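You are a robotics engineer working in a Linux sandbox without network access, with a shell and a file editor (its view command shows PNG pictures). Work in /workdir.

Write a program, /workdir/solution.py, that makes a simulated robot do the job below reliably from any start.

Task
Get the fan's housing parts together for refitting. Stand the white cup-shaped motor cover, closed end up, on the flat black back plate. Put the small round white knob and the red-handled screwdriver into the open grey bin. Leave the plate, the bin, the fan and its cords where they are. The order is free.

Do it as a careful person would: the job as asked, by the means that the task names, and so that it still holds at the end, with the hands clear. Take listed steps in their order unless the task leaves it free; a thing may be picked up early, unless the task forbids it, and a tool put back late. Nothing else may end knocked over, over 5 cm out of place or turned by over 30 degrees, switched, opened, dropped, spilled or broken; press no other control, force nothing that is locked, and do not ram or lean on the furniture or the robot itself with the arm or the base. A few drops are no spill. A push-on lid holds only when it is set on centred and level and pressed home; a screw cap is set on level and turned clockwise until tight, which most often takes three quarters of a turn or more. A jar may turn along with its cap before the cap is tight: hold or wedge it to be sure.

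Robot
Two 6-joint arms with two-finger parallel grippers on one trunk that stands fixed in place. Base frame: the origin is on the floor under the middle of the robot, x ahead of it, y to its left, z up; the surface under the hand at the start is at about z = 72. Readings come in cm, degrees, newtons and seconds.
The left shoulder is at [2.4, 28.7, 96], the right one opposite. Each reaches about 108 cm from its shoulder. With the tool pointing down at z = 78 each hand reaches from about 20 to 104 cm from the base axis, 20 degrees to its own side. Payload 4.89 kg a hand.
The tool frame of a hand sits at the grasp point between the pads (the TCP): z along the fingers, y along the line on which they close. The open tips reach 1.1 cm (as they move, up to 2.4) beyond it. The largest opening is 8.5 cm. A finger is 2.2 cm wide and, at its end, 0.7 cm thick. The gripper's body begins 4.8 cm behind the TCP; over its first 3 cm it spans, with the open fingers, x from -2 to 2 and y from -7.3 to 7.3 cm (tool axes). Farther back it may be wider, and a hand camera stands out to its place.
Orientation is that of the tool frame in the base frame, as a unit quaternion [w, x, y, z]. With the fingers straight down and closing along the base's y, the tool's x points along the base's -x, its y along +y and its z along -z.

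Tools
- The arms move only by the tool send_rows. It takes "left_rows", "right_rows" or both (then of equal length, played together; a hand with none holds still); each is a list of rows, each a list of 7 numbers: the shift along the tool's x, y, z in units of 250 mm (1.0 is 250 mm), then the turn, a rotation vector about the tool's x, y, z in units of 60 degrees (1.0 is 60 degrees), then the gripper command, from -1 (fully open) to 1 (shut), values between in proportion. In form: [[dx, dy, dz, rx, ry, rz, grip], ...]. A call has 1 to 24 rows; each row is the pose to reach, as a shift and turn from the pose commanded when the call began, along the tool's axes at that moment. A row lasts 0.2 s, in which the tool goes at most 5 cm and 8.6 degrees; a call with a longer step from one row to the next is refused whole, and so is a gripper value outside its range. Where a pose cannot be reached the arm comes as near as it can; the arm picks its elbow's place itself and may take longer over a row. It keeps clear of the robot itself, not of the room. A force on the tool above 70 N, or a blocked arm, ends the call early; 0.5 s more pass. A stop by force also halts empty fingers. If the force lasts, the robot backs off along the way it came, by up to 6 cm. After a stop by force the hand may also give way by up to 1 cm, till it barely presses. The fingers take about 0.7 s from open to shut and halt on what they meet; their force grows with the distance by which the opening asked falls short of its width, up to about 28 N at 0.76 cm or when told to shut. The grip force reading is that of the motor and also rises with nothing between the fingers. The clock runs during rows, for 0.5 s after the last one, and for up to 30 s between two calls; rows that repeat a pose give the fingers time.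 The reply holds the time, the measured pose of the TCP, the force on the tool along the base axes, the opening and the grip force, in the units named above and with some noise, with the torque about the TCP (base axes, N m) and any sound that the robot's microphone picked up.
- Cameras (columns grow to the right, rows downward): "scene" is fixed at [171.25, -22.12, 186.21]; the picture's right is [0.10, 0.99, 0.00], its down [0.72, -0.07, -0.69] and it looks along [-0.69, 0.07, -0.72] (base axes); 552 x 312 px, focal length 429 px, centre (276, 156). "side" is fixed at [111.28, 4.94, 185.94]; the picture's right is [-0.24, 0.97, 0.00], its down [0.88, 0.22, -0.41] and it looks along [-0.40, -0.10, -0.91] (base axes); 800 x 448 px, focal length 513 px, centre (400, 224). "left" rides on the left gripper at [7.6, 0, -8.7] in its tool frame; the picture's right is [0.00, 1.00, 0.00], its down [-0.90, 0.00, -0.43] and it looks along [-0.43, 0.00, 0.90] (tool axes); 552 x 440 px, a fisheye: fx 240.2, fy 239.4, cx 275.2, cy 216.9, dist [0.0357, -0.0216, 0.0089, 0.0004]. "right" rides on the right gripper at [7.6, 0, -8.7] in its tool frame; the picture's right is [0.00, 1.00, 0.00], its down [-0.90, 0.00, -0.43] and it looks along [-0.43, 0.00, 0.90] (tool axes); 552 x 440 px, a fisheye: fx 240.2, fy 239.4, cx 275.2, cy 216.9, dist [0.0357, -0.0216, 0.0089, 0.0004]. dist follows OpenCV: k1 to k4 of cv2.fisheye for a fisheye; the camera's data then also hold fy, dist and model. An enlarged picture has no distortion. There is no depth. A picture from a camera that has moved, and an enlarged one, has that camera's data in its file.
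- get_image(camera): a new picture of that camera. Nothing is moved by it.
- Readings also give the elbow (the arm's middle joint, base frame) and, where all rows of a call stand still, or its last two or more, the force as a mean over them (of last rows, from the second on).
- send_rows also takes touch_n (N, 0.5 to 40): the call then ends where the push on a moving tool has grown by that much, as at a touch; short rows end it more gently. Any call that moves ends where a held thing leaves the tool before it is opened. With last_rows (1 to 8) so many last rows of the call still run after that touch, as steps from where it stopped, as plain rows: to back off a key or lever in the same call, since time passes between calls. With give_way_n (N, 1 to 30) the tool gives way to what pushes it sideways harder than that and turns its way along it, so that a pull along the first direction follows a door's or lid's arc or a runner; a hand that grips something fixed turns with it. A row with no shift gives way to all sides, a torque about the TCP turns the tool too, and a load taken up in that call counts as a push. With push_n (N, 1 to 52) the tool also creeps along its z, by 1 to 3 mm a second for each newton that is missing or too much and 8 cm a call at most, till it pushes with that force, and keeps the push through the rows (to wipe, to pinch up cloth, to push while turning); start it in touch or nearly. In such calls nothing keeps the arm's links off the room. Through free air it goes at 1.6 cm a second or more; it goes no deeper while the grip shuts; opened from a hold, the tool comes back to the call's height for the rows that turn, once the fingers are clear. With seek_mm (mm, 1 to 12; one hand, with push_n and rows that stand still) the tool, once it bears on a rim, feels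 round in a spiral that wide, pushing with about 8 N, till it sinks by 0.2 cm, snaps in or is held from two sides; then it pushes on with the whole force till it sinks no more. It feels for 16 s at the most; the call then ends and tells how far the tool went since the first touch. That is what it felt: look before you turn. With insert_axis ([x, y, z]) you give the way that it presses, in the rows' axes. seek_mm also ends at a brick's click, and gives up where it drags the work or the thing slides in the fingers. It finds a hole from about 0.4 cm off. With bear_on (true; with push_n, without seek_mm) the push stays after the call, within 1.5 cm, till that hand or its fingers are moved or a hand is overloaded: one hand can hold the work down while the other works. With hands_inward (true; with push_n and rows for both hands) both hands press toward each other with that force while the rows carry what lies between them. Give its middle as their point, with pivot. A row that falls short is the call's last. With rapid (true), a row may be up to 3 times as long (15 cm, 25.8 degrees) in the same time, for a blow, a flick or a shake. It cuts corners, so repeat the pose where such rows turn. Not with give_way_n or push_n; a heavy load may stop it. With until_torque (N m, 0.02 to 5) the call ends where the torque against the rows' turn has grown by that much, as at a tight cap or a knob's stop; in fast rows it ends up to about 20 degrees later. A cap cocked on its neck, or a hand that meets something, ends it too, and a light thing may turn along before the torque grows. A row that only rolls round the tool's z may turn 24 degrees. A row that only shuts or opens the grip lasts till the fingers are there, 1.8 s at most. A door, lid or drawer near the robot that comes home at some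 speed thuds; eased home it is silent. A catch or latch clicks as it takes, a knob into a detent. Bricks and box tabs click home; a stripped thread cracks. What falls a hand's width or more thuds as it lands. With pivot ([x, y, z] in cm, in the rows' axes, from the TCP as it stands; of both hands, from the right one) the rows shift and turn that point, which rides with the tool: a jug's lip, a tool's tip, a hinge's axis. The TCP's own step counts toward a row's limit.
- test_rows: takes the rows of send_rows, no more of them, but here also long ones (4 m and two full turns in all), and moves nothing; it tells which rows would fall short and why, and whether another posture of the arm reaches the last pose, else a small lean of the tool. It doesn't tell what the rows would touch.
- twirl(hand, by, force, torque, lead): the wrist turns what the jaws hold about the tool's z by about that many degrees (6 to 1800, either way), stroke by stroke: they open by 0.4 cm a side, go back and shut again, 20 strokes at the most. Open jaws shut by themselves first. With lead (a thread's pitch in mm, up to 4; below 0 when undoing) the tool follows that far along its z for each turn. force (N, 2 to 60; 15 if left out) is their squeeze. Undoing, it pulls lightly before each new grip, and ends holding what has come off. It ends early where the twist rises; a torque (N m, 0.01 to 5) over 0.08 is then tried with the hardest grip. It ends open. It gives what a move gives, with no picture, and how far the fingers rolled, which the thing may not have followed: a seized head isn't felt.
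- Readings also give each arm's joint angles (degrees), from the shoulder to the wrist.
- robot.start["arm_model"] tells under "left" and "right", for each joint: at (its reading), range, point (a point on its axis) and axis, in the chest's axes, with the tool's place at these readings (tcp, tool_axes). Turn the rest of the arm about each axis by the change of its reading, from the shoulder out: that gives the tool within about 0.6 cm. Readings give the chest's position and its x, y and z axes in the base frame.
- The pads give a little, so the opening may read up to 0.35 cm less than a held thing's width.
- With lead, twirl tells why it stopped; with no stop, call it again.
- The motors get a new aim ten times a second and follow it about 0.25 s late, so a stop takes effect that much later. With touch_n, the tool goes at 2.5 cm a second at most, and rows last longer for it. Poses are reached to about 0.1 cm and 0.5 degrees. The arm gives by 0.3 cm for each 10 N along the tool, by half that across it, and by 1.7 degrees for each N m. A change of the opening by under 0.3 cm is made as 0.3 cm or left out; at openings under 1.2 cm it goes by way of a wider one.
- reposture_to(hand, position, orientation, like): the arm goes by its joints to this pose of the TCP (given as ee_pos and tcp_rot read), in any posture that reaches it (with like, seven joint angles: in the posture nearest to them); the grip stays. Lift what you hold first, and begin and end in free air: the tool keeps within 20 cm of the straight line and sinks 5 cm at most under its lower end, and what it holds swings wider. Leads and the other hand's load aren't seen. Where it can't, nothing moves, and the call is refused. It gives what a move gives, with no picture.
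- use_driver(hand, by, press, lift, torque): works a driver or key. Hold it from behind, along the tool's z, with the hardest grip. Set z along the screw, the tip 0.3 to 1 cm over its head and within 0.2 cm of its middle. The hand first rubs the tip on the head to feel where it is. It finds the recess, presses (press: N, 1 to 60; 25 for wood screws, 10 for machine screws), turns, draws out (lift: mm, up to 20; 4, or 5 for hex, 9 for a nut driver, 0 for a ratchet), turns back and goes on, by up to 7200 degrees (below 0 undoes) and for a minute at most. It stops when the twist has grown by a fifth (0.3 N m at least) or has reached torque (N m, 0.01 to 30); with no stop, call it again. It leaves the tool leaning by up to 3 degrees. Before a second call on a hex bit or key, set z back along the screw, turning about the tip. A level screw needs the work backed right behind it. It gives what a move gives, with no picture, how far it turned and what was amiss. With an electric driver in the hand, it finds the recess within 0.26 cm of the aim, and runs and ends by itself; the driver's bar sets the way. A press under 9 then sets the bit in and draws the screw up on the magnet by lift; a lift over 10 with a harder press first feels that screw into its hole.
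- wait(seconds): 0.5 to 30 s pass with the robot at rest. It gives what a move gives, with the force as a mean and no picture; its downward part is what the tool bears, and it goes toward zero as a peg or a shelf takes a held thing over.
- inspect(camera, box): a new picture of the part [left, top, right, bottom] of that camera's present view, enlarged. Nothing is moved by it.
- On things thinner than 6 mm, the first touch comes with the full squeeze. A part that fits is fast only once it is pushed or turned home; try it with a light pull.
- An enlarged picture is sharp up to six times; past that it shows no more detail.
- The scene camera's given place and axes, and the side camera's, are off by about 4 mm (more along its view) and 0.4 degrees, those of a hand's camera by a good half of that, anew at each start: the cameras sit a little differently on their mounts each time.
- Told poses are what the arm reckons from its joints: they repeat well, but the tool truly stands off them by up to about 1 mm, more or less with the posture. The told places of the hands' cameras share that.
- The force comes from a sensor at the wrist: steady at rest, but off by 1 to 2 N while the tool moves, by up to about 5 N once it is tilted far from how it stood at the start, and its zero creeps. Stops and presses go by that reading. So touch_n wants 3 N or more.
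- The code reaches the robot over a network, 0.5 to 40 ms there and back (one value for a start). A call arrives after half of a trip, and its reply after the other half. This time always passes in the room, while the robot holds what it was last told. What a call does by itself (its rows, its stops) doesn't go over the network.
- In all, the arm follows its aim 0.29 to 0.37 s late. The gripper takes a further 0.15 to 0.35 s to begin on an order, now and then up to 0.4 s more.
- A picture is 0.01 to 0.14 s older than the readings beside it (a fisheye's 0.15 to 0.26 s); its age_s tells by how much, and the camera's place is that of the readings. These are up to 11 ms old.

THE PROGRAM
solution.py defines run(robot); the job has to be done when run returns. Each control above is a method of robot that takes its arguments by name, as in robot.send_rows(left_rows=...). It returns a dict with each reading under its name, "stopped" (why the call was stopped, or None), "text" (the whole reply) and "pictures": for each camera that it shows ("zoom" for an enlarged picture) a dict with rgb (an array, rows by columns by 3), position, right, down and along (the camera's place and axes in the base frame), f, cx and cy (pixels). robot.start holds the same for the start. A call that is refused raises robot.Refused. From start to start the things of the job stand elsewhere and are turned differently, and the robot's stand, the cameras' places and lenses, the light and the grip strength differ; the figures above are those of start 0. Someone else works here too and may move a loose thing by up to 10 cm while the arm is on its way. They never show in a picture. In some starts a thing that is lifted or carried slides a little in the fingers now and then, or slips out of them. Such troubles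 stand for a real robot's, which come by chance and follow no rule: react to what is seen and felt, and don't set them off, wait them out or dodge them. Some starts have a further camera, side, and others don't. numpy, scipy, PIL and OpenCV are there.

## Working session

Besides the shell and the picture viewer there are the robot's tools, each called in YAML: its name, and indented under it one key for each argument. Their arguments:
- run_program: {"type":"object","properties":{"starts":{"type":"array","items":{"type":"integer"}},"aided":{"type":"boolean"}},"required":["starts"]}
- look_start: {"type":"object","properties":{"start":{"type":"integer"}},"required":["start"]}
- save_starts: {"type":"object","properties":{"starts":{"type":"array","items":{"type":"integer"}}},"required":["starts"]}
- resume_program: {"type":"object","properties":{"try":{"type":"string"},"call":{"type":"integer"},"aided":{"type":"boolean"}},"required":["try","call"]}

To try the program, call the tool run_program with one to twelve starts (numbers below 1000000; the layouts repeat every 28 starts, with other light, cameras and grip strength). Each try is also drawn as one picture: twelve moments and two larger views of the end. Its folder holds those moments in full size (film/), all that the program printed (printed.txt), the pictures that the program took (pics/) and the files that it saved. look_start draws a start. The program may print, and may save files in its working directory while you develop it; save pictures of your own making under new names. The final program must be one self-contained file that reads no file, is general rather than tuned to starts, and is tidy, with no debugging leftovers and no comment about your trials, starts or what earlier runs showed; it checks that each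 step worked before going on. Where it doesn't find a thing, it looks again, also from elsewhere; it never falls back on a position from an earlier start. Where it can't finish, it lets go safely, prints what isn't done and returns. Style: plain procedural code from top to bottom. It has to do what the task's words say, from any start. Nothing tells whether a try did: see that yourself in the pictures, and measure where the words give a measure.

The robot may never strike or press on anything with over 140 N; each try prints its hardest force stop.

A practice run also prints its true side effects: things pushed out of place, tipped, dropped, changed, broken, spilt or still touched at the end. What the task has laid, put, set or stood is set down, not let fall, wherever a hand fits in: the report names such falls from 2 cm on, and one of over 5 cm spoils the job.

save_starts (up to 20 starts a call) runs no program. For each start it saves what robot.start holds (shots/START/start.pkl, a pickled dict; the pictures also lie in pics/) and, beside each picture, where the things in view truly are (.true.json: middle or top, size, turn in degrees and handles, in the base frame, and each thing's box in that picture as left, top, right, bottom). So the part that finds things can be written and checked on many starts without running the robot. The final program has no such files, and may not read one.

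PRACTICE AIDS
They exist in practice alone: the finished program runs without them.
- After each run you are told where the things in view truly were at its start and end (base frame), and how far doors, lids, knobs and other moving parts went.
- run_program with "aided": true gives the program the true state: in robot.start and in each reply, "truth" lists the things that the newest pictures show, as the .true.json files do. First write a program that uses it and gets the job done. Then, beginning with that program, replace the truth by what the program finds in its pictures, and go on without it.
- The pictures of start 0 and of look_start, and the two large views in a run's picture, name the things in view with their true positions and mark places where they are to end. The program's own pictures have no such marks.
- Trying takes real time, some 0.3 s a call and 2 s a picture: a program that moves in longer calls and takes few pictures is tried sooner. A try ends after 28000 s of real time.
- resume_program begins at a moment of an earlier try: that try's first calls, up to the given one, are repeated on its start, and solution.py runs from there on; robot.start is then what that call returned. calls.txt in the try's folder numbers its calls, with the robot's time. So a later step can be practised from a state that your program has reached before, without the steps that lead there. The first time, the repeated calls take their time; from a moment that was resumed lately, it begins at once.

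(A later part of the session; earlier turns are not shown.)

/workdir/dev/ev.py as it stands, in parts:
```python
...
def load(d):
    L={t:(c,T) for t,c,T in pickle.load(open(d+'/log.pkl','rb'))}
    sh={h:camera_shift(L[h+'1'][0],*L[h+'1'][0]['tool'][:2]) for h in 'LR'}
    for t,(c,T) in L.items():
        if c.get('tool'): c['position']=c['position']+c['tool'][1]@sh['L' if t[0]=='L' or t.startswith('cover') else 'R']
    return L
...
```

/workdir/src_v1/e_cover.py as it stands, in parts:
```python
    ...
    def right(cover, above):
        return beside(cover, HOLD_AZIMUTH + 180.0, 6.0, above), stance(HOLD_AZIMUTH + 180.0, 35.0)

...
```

run_program:
  starts: [200,203,206,209,212,215,218,221,224,227,230,233]

```text
start 200: the program ran to its end; ended at 241 s after 122 calls; force stops 0; side effects: none; picture: runs/033_start200/film.png
truly, at the start (base frame, cm): motor cover middle [51.7, 43.2, 79.3], turned -91.0 degrees; back plate middle [47.6, 6.2, 72.4], turned 96.0 degrees; speed knob middle [41.9, -27.6, 73.7], turned -21.0 degrees; parts bin middle [57.4, -45.1, 78.7], turned -89.0 degrees; cross-head screwdriver middle [87.5, -24.4, 73.3], turned 93.0 degrees; front guard middle [94.3, 2.9, 93.0], turned 18.0 degrees; pivot bolt middle [73.3, -1.1, 72.5], turned -93.0 degrees; fan rotor middle [96.5, 2.8, 89.9], turned to 0.0 degrees (shut 0.0, open 360.0)
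truly, at the end (base frame, cm): motor cover middle [53.7, 6.4, 79.8], turned -89.0 degrees; back plate middle [47.6, 6.2, 72.4], turned 96.0 degrees; speed knob middle [56.7, -41.0, 74.4], turned -32.0 degrees; parts bin middle [57.5, -44.9, 78.6], turned -89.0 degrees; cross-head screwdriver middle [57.6, -47.1, 73.9], turned 72.0 degrees
truly, parts that move: fan rotor turns from 0 (shut) to 360 (open) degrees: 0 at the start, 0 to 0 on the way, 0 at the end; fan base turns from -8 (shut) to 25 (open) degrees: 0 at the start, 0 to 0 on the way, 0 at the end; swivel neck turns from -40 (shut) to 40 (open) degrees: -24.6 at the start, -24.6 to -24.6 on the way, -24.6 at the end
Done.

start 203: the program ran to its end; ended at 261 s after 138 calls; force stops 0; side effects: none; picture: runs/033_start203/film.png
truly, at the start (base frame, cm): motor cover middle [58.4, 40.1, 79.3], turned -149.0 degrees; back plate middle [50.9, 0.1, 72.4], turned -12.0 degrees; speed knob middle [48.8, -21.7, 73.7], turned 147.0 degrees; parts bin middle [62.4, -35.1, 78.7], turned -89.0 degrees; cross-head screwdriver middle [92.5, -14.4, 73.3], turned 93.0 degrees; swing cord toggle middle [86.1, -20.0, 72.5], turned -98.0 degrees
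truly, at the end (base frame, cm): motor cover middle [49.6, -6.4, 79.8], turned -148.0 degrees; back plate middle [50.9, 0.1, 72.4], turned -12.0 degrees; speed knob middle [61.6, -31.8, 74.5], turned 25.0 degrees; parts bin middle [62.4, -34.8, 78.6], turned -89.0 degrees; cross-head screwdriver middle [62.6, -37.1, 74.0], turned 72.0 degrees
truly, parts that move: fan rotor turns from 0 (shut) to 360 (open) degrees: 0 at the start, 0 to 0 on the way, 0 at the end; fan base turns from -8 (shut) to 25 (open) degrees: 0 at the start, 0 to 0 on the way, 0 at the end; swivel neck turns from -40 (shut) to 40 (open) degrees: -24.6 at the start, -24.6 to -24.5 on the way, -24.5 at the end
knob: the knob is not where it was
Done.

start 206: the program ran to its end; ended at 255 s after 132 calls; force stops 0; side effects: none; picture: runs/033_start206/film.png
truly, at the start (base frame, cm): motor cover middle [57.9, 33.3, 79.3], turned -67.0 degrees; back plate middle [45.8, -4.2, 72.4], turned -163.0 degrees; speed knob middle [52.7, -25.1, 73.7], turned -107.0 degrees; parts bin middle [52.4, -40.1, 78.7], turned -89.0 degrees; cross-head screwdriver middle [82.5, -19.4, 73.3], turned 93.0 degrees; front guard middle [89.3, 7.9, 93.0], turned 18.0 degrees; pivot bolt middle [68.3, 3.9, 72.5], turned -93.0 degrees; fan rotor middle [91.5, 7.8, 89.9], turned to 0.0 degrees (shut 0.0, open 360.0)
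truly, at the end (base frame, cm): motor cover middle [44.0, 1.4, 79.8], turned -57.0 degrees; back plate middle [45.8, -4.2, 72.4], turned -163.0 degrees; speed knob middle [50.6, -36.4, 74.3], turned -98.0 degrees; parts bin middle [52.3, -39.8, 78.6], turned -89.0 degrees; cross-head screwdriver middle [52.5, -42.0, 74.0], turned 71.0 degrees
truly, parts that move: fan rotor turns from 0 (shut) to 360 (open) degrees: 0 at the start, 0 to 0 on the way, 0 at the end; clamp screw turns from 0 (shut) to 1440 (open) degrees: 720 at the start, 720 to 720 on the way, 720 at the end; fan base turns from -8 (shut) to 25 (open) degrees: 0 at the start, 0 to 0 on the way, 0 at the end; swivel neck turns from -40 (shut) to 40 (open) degrees: -24.6 at the start, -24.6 to -24.6 on the way, -24.6 at the end
motor cover: the motor cover is not where it was
Done.

start 209: the program ran to its end; ended at 254 s after 125 calls; force stops 0; side effects: none; picture: runs/033_start209/film.png
truly, at the start (base frame, cm): motor cover middle [68.6, 39.6, 79.3], turned -33.0 degrees; back plate middle [64.6, -12.7, 72.4], turned -92.0 degrees; speed knob middle [67.8, -28.5, 73.7], turned -163.0 degrees; parts bin middle [72.4, -45.1, 78.7], turned -89.0 degrees; cross-head screwdriver middle [102.5, -24.4, 73.3], turned 93.0 degrees
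truly, at the end (base frame, cm): motor cover middle [58.5, -12.8, 79.8], turned -27.0 degrees; back plate middle [64.6, -12.7, 72.4], turned -92.0 degrees; speed knob middle [71.1, -42.2, 74.5], turned -164.0 degrees; parts bin middle [72.3, -44.8, 78.6], turned -89.0 degrees; cross-head screwdriver middle [72.6, -47.2, 74.0], turned 71.0 degrees
truly, parts that move: fan base turns from -8 (shut) to 25 (open) degrees: 0 at the start, 0 to 0 on the way, 0 at the end; fan rotor turns from 0 (shut) to 360 (open) degrees: 0 at the start, 0 to 0 on the way, 0 at the end; swivel neck turns from -40 (shut) to 40 (open) degrees: -24.6 at the start, -24.6 to -24.6 on the way, -24.6 at the end
Done.

start 212: the program ran to its end; ended at 259 s after 136 calls; force stops 0; side effects: none; picture: runs/033_start212/film.png
truly, at the start (base frame, cm): motor cover middle [61.0, 24.0, 79.3], turned -65.0 degrees; back plate middle [43.1, -0.9, 72.4], turned 3.0 degrees; speed knob middle [43.0, -20.9, 73.7], turned -3.0 degrees; parts bin middle [57.4, -40.1, 78.7], turned -89.0 degrees; cross-head screwdriver middle [87.5, -19.4, 73.3], turned 93.0 degrees; pivot bolt middle [73.3, 3.9, 72.5], turned -93.0 degrees; front guard middle [94.3, 7.9, 93.0], turned 18.0 degrees
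truly, at the end (base frame, cm): motor cover middle [43.3, -7.2, 79.8], turned -69.0 degrees; back plate middle [43.1, -0.9, 72.4], turned 3.0 degrees; speed knob middle [56.7, -36.7, 74.5], turned 172.0 degrees; parts bin middle [57.3, -39.8, 78.6], turned -89.0 degrees; cross-head screwdriver middle [57.6, -42.3, 74.0], turned 72.0 degrees
truly, parts that move: fan base turns from -8 (shut) to 25 (open) degrees: 0 at the start, 0 to 0 on the way, 0 at the end; fan rotor turns from 0 (shut) to 360 (open) degrees: 0 at the start, 0 to 0 on the way, 0 at the end; swivel neck turns from -40 (shut) to 40 (open) degrees: -24.6 at the start, -24.6 to -24.6 on the way, -24.6 at the end
knob: the knob is not where it was
Done.

start 215: the program ran to its end; ended at 276 s after 138 calls; force stops 0; side effects: none; picture: runs/033_start215/film.png
truly, at the start (base frame, cm): motor cover middle [60.6, 19.6, 79.3], turned -84.0 degrees; back plate middle [47.4, -3.2, 72.4], turned 33.0 degrees; speed knob middle [52.0, -26.6, 73.7], turned 155.0 degrees; parts bin middle [57.4, -40.1, 78.7], turned -89.0 degrees; cross-head screwdriver middle [87.5, -19.4, 73.3], turned 93.0 degrees
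truly, at the end (base frame, cm): motor cover middle [50.9, -8.8, 79.8], turned -83.0 degrees; back plate middle [47.4, -3.2, 72.4], turned 33.0 degrees; speed knob middle [56.5, -36.5, 74.5], turned -71.0 degrees; parts bin middle [57.4, -39.8, 78.6], turned -89.0 degrees; cross-head screwdriver middle [57.7, -42.2, 74.0], turned 72.0 degrees
truly, parts that move: fan base turns from -8 (shut) to 25 (open) degrees: 0 at the start, 0 to 0 on the way, 0 at the end; fan rotor turns from 0 (shut) to 360 (open) degrees: 0 at the start, 0 to 0 on the way, 0 at the end; swivel neck turns from -40 (shut) to 40 (open) degrees: -24.6 at the start, -24.6 to -24.6 on the way, -24.6 at the end
knob: the knob is not in the fingers
Done.

start 218: the program ran to its end; ended at 239 s after 121 calls; force stops 0; side effects: none; picture: runs/033_start218/film.png
truly, at the start (base frame, cm): motor cover middle [61.4, 38.3, 79.3], turned -45.0 degrees; back plate middle [56.1, 7.1, 72.4], turned -100.0 degrees; speed knob middle [46.3, -9.3, 73.7], turned -53.0 degrees; parts bin middle [62.4, -35.1, 78.7], turned -89.0 degrees; cross-head screwdriver middle [92.5, -14.4, 73.3], turned 93.0 degrees; swing cord toggle middle [86.1, -20.0, 72.5], turned -98.0 degrees
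truly, at the end (base frame, cm): motor cover middle [49.9, 7.9, 79.8], turned -43.0 degrees; back plate middle [56.1, 7.1, 72.4], turned -100.0 degrees; speed knob middle [63.1, -32.5, 74.5], turned -72.0 degrees; parts bin middle [62.6, -35.0, 78.6], turned -89.0 degrees; cross-head screwdriver middle [62.7, -37.2, 73.9], turned 72.0 degrees
truly, parts that move: fan base turns from -8 (shut) to 25 (open) degrees: 0 at the start, 0 to 0 on the way, 0 at the end; fan rotor turns from 0 (shut) to 360 (open) degrees: 0 at the start, 0 to 0 on the way, 0 at the end; swivel neck turns from -40 (shut) to 40 (open) degrees: -24.6 at the start, -24.6 to -24.6 on the way, -24.6 at the end
Done.

start 221: the program ran to its end; ended at 285 s after 142 calls; force stops 0; side effects: none; picture: runs/033_start221/film.png
truly, at the start (base frame, cm): motor cover middle [70.8, 24.9, 79.3], turned -13.0 degrees; back plate middle [56.7, -3.7, 72.4], turned -11.0 degrees; speed knob middle [52.6, -28.4, 73.7], turned 16.0 degrees; parts bin middle [67.4, -45.1, 78.7], turned -89.0 degrees; cross-head screwdriver middle [97.5, -24.4, 73.3], turned 93.0 degrees
truly, at the end (base frame, cm): motor cover middle [55.6, -10.0, 79.8], turned -22.0 degrees; back plate middle [56.7, -3.7, 72.4], turned -11.0 degrees; speed knob middle [66.6, -41.5, 74.5], turned 65.0 degrees; parts bin middle [67.4, -44.8, 78.6], turned -89.0 degrees; cross-head screwdriver middle [67.7, -47.2, 74.0], turned 71.0 degrees
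truly, parts that move: fan base turns from -8 (shut) to 25 (open) degrees: 0 at the start, 0 to 0 on the way, 0 at the end; fan rotor turns from 0 (shut) to 360 (open) degrees: 0 at the start, 0 to 0 on the way, 0 at the end; swivel neck turns from -40 (shut) to 40 (open) degrees: -24.6 at the start, -24.6 to -24.6 on the way, -24.6 at the end
knob: the knob is not in the fingers
Done.

start 224: the program ran to its end; ended at 237 s after 121 calls; force stops 0; side effects: none; picture: runs/033_start224/film.png
truly, at the start (base frame, cm): motor cover middle [63.3, 28.6, 79.3], turned -35.0 degrees; back plate middle [65.6, 1.3, 72.4], turned 150.0 degrees; speed knob middle [68.9, -24.8, 73.7], turned -43.0 degrees; parts bin middle [67.4, -45.1, 78.7], turned -89.0 degrees; cross-head screwdriver middle [97.5, -24.4, 73.3], turned 93.0 degrees
truly, at the end (base frame, cm): motor cover middle [68.6, 6.4, 79.8], turned -38.0 degrees; back plate middle [65.6, 1.3, 72.4], turned 150.0 degrees; speed knob middle [65.8, -41.9, 74.6], turned -44.0 degrees; parts bin middle [67.6, -45.0, 78.6], turned -89.0 degrees; cross-head screwdriver middle [67.7, -47.3, 73.9], turned 72.0 degrees
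truly, parts that move: fan rotor turns from 0 (shut) to 360 (open) degrees: 0 at the start, 0 to 0 on the way, 0 at the end; fan base turns from -8 (shut) to 25 (open) degrees: 0 at the start, 0 to 0 on the way, 0 at the end; swivel neck turns from -40 (shut) to 40 (open) degrees: -24.6 at the start, -24.6 to -24.6 on the way, -24.6 at the end
Done.

start 227: the program ran to its end; ended at 274 s after 140 calls; force stops 0; side effects: none; picture: runs/033_start227/film.png
truly, at the start (base frame, cm): motor cover middle [59.0, 43.3, 79.3], turned 30.0 degrees; back plate middle [50.8, 5.6, 72.4], turned 34.0 degrees; speed knob middle [53.6, -22.6, 73.7], turned -173.0 degrees; parts bin middle [57.4, -35.1, 78.7], turned -89.0 degrees; cross-head screwdriver middle [87.5, -14.4, 73.3], turned 93.0 degrees; front guard middle [94.3, 12.9, 93.0], turned 18.0 degrees; pivot bolt middle [73.3, 8.9, 72.5], turned -93.0 degrees
truly, at the end (base frame, cm): motor cover middle [53.9, 0.3, 79.8], turned 34.0 degrees; back plate middle [50.8, 5.6, 72.4], turned 34.0 degrees; speed knob middle [55.6, -31.3, 74.5], turned -161.0 degrees; parts bin middle [57.6, -35.0, 78.6], turned -89.0 degrees; cross-head screwdriver middle [57.7, -37.3, 73.9], turned 72.0 degrees
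truly, parts that move: fan base turns from -8 (shut) to 25 (open) degrees: 0 at the start, 0 to 0 on the way, 0 at the end; fan rotor turns from 0 (shut) to 360 (open) degrees: 0 at the start, 0 to 0 on the way, 0 at the end; swivel neck turns from -40 (shut) to 40 (open) degrees: -24.6 at the start, -24.6 to -24.5 on the way, -24.5 at the end
Done.

start 230: the program ran to its end; ended at 236 s after 123 calls; force stops 0; side effects: none; picture: runs/033_start230/film.png
truly, at the start (base frame, cm): motor cover middle [70.2, 28.7, 79.3], turned -59.0 degrees; back plate middle [64.6, 6.8, 72.4], turned 80.0 degrees; speed knob middle [69.6, -22.5, 73.7], turned -80.0 degrees; parts bin middle [67.4, -35.1, 78.7], turned -89.0 degrees; cross-head screwdriver middle [97.5, -14.4, 73.3], turned 93.0 degrees
truly, at the end (base frame, cm): motor cover middle [70.7, 5.5, 79.8], turned -60.0 degrees; back plate middle [64.6, 6.8, 72.4], turned 80.0 degrees; speed knob middle [65.7, -31.9, 74.5], turned -76.0 degrees; parts bin middle [67.4, -34.9, 78.6], turned -89.0 degrees; cross-head screwdriver middle [67.5, -37.2, 74.0], turned 72.0 degrees
truly, parts that move: clamp screw turns from 0 (shut) to 1440 (open) degrees: 720 at the start, 720 to 720 on the way, 720 at the end; fan base turns from -8 (shut) to 25 (open) degrees: 0 at the start, 0 to 0 on the way, 0 at the end; fan rotor turns from 0 (shut) to 360 (open) degrees: 0 at the start, 0 to 0 on the way, 0 at the end; swivel neck turns from -40 (shut) to 40 (open) degrees: -24.6 at the start, -24.6 to -24.6 on the way, -24.6 at the end
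Done.

start 233: the program ran to its end; ended at 250 s after 127 calls; force stops 0; side effects: none; picture: runs/033_start233/film.png
truly, at the start (base frame, cm): motor cover middle [43.4, 39.9, 79.3], turned 6.0 degrees; back plate middle [49.4, 3.1, 72.4], turned 112.0 degrees; speed knob middle [41.6, -20.0, 73.7], turned 112.0 degrees; parts bin middle [57.4, -35.1, 78.7], turned -89.0 degrees; cross-head screwdriver middle [87.5, -14.4, 73.3], turned 93.0 degrees; swing cord toggle middle [81.1, -20.0, 72.5], turned -98.0 degrees; mains cord middle [85.0, -17.8, 73.1]
truly, at the end (base frame, cm): motor cover middle [54.9, 5.1, 79.8], turned 4.0 degrees; back plate middle [49.4, 3.1, 72.4], turned 112.0 degrees; speed knob middle [56.1, -31.9, 74.5], turned 101.0 degrees; parts bin middle [57.4, -34.8, 78.6], turned -89.0 degrees; cross-head screwdriver middle [57.6, -37.1, 74.0], turned 71.0 degrees
truly, parts that move: fan base turns from -8 (shut) to 25 (open) degrees: 0 at the start, 0 to 0 on the way, 0 at the end; fan rotor turns from 0 (shut) to 360 (open) degrees: 0 at the start, 0 to 0 on the way, 0 at the end; swivel neck turns from -40 (shut) to 40 (open) degrees: -24.6 at the start, -24.6 to -24.6 on the way, -24.6 at the end
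Done.
```

```bash
cd /workdir && python - <<'E'
import cv2,glob,numpy as np,json,math
ims=[]
for s in (215,221):
    print(s,';'.join(l.strip().replace(' s send_rows','').replace(' s get_image','G') for l in open(f'runs/033_start{s}/calls.txt').readlines()[33:78]))
    fs=sorted(glob.glob(f'runs/033_start{s}/pics/*right.png'))[13:21]
    for f in fs:
        i=cv2.resize(cv2.imread(f),(360,287)); j=json.load(open(f[:-4]+'.json'))
        cv2.putText(i,f'{s} '+f.split('/')[-1][:3]+' '+str(np.round(j['position']).astype(int)),(5,18),0,0.5,(0,255,255),1); ims.append(i)
cv2.imwrite('dev/t2.png',np.vstack([np.hstack(ims[k:k+4]) for k in range(0,len(ims),4)]))
R={124:(50.8,14.2,49.4,8.5,166),125:(58.4,-12.3,64.6,-12.7,-92),126:(62.9,-4.8,59.9,0.7,30),127:(67.3,20.1,64.8,14.7,159),4711:(49.4,-6.4,50.9,0.1,-12),20483:(67.2,20.2,64.8,14.7,159),77777:(69.7,16.6,67.0,22.3,25),135790:(45.5,-5.2,44.6,0.8,10),314159:(68.3,11.7,65.4,17.2,33),500003:(49.6,-6.2,50.9,0.1,-12),862041:(44.6,-5.1,50.9,-4.1,-82),999983:(50.8,-8.6,47.4,-3.2,33),
200:(53.7,6.4,47.6,6.2,96),203:(49.6,-6.4,50.9,0.1,-12),206:(44.0,1.4,45.8,-4.2,-163),209:(58.5,-12.8,64.6,-12.7,-92),212:(43.3,-7.2,43.1,-0.9,3),215:(50.9,-8.8,47.4,-3.2,33),218:(49.9,7.9,56.1,7.1,-100),221:(55.6,-10.0,56.7,-3.7,-11),224:(68.6,6.4,65.6,1.3,150),227:(53.9,0.3,50.8,5.6,34),230:(70.7,5.5,64.6,6.8,80),233:(54.9,5.1,49.4,3.1,112)}
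print(max(math.hypot(cx-px-6.05*math.cos(math.radians(a-90)),cy-py-6.05*math.sin(math.radians(a-90))) for cx,cy,px,py,a in R.values()))
ims=[]
for s in (200,203,206,209,212,215,218,221,224,227,230,233):
    im=cv2.imread(f'runs/033_start{s}/film.png'); c=cv2.resize(im[600:,640:][20:330,60:600],(360,207),interpolation=cv2.INTER_AREA)
    cv2.putText(c,str(s),(5,20),0,0.7,(0,255,255),2); ims.append(c)
cv2.imwrite('dev/t.png',np.vstack([np.hstack(ims[i:i+4]) for i in range(0,12,4)]))
E
cat runs/0{29,30,31,33}_*/printed.txt | cut -c1-60 | sort | uniq -c; cmp solution.py runs/033_start233/solution.py && echo final file unchanged
```

```text
215 34 64.6G;35 68.4;36 68.4G;37 75.2;38 75.3G;39 81.3;40 81.4G;41 85.3;42 86.8;43 89.3;44 90.6;45 92.8;46 94.9;47 98.6;48 98.6G;49 100.6;50 100.6G;51 105.1;52 105.1G;53 111.0;54 111.1G;55 116.4;56 116.4G;57 120.1;58 121.7;59 124.2;60 125.5;61 132.8;62 134.6;63 136.5;64 136.5G;65 143.2;66 144.7;67 146.4;68 148.1;69 150.7;70 151.8;71 155.7;72 155.7G;73 157.7;74 157.7G;75 162.0;76 163.3;77 163.4G;78 165.2
221 34 65.9G;35 69.8;36 69.8G;37 76.5;38 76.5G;39 82.6;40 82.6G;41 86.4;42 87.8;43 89.8;44 91.1;45 93.2;46 95.3;47 98.7;48 98.7G;49 100.6;50 100.7G;51 105.7;52 105.7G;53 112.1;54 112.1G;55 113.6;56 113.6G;57 118.3;58 118.3G;59 122.1;60 123.6;61 125.9;62 127.4;63 133.1;64 134.8;65 136.7;66 136.8G;67 143.5;68 145.0;69 146.5;70 148.2;71 150.7;72 151.8;73 155.8;74 155.8G;75 157.7;76 157.8G;77 162.2;78 163.5
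0.6305505641452196
     48 Done.
      2 knob: stopped in row 2 (right hand): the held thing left the
      1 knob: stopped in row 3 (right hand): the held thing left the
      1 knob: stopped in row 6 (right hand): the held thing left the
      2 knob: the knob is not in the fingers
      6 knob: the knob is not where it was
      7 motor cover: the motor cover is not where it was
final file unchanged
```

View /workdir/dev/t2.png

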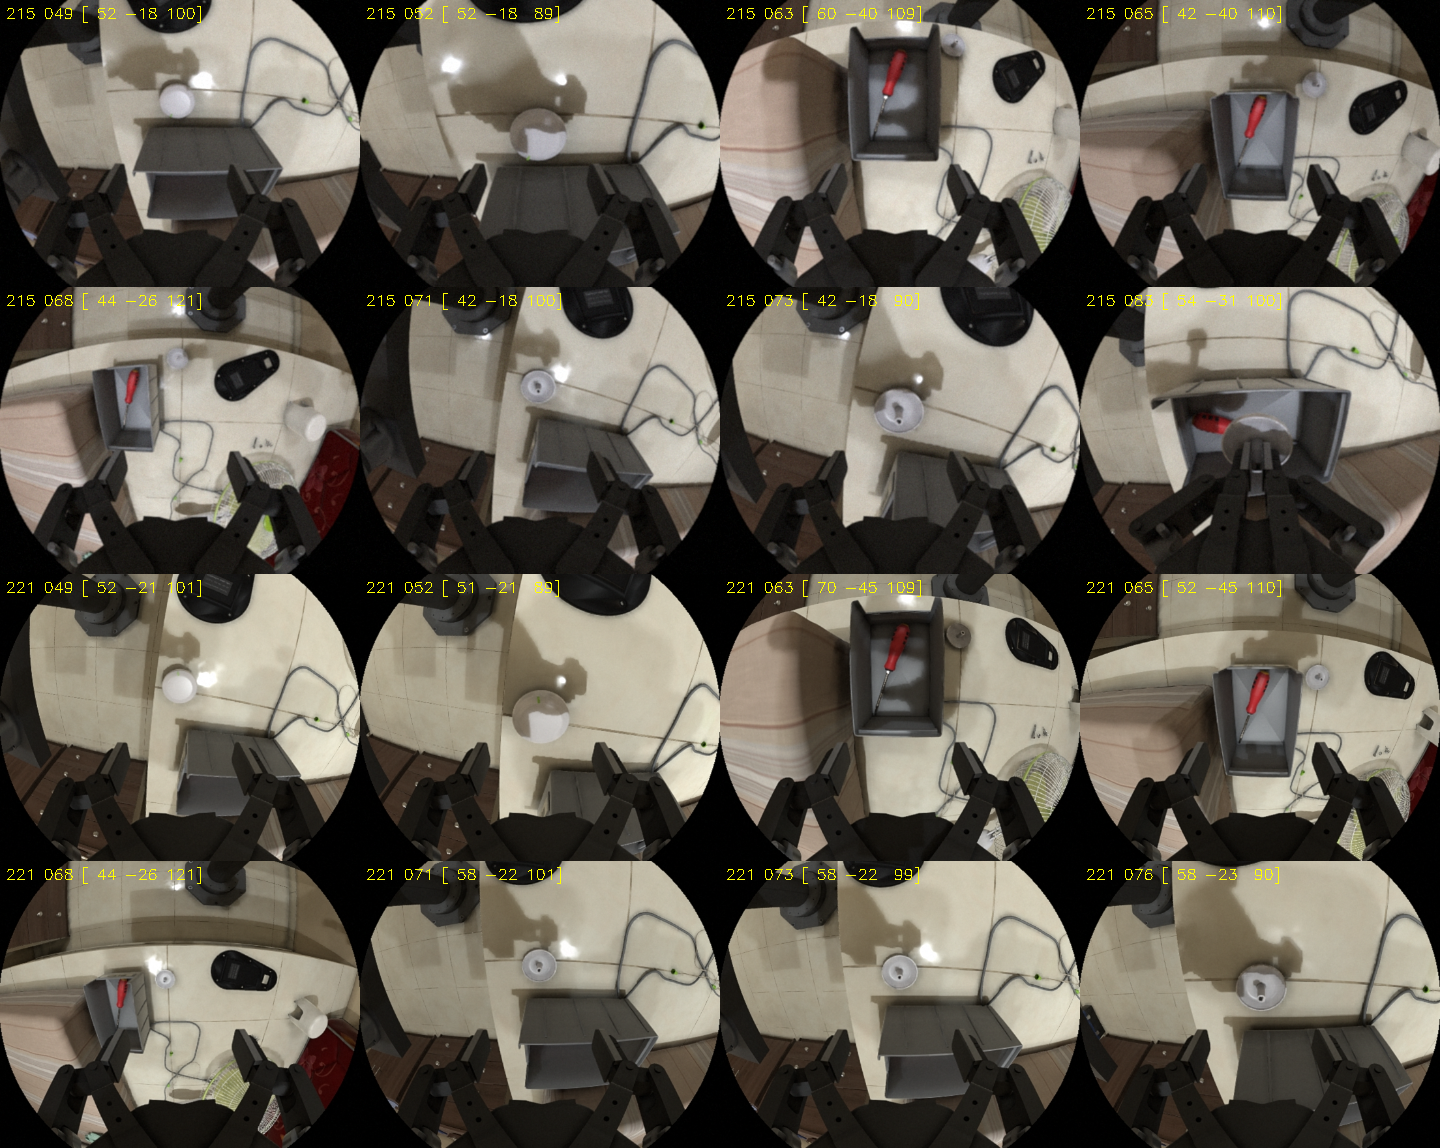

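View /workdir/dev/t.png

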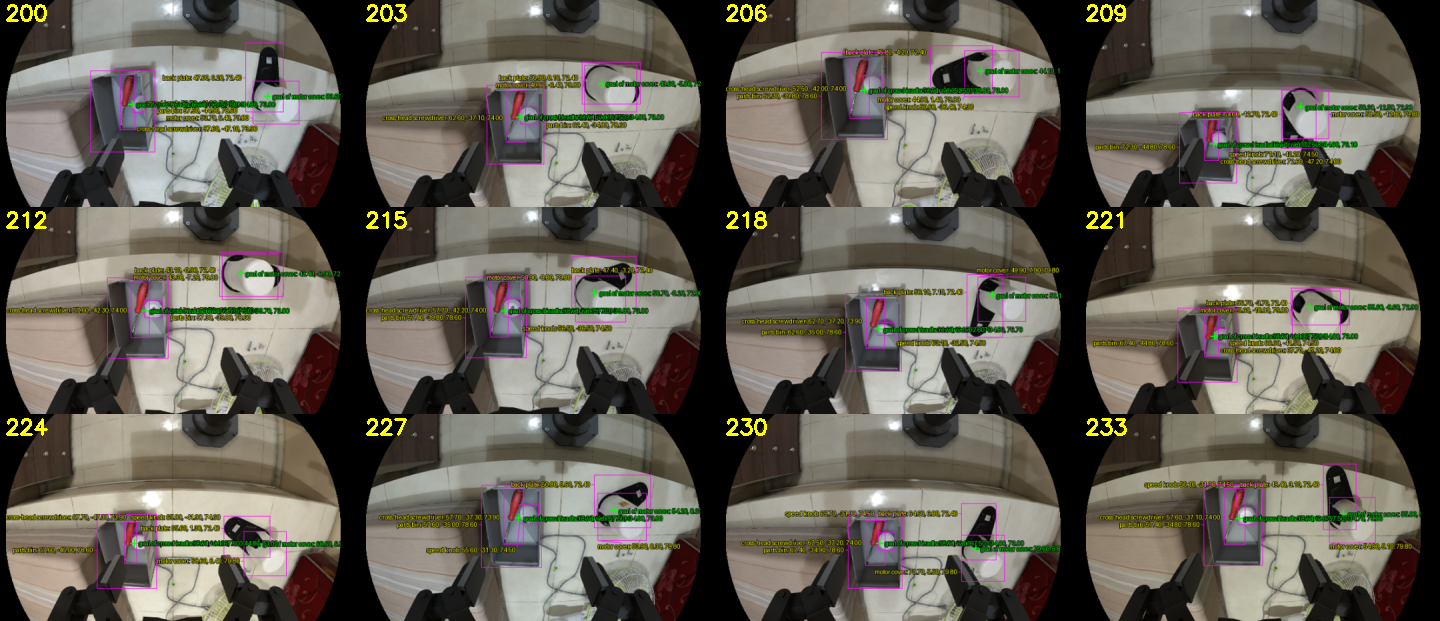

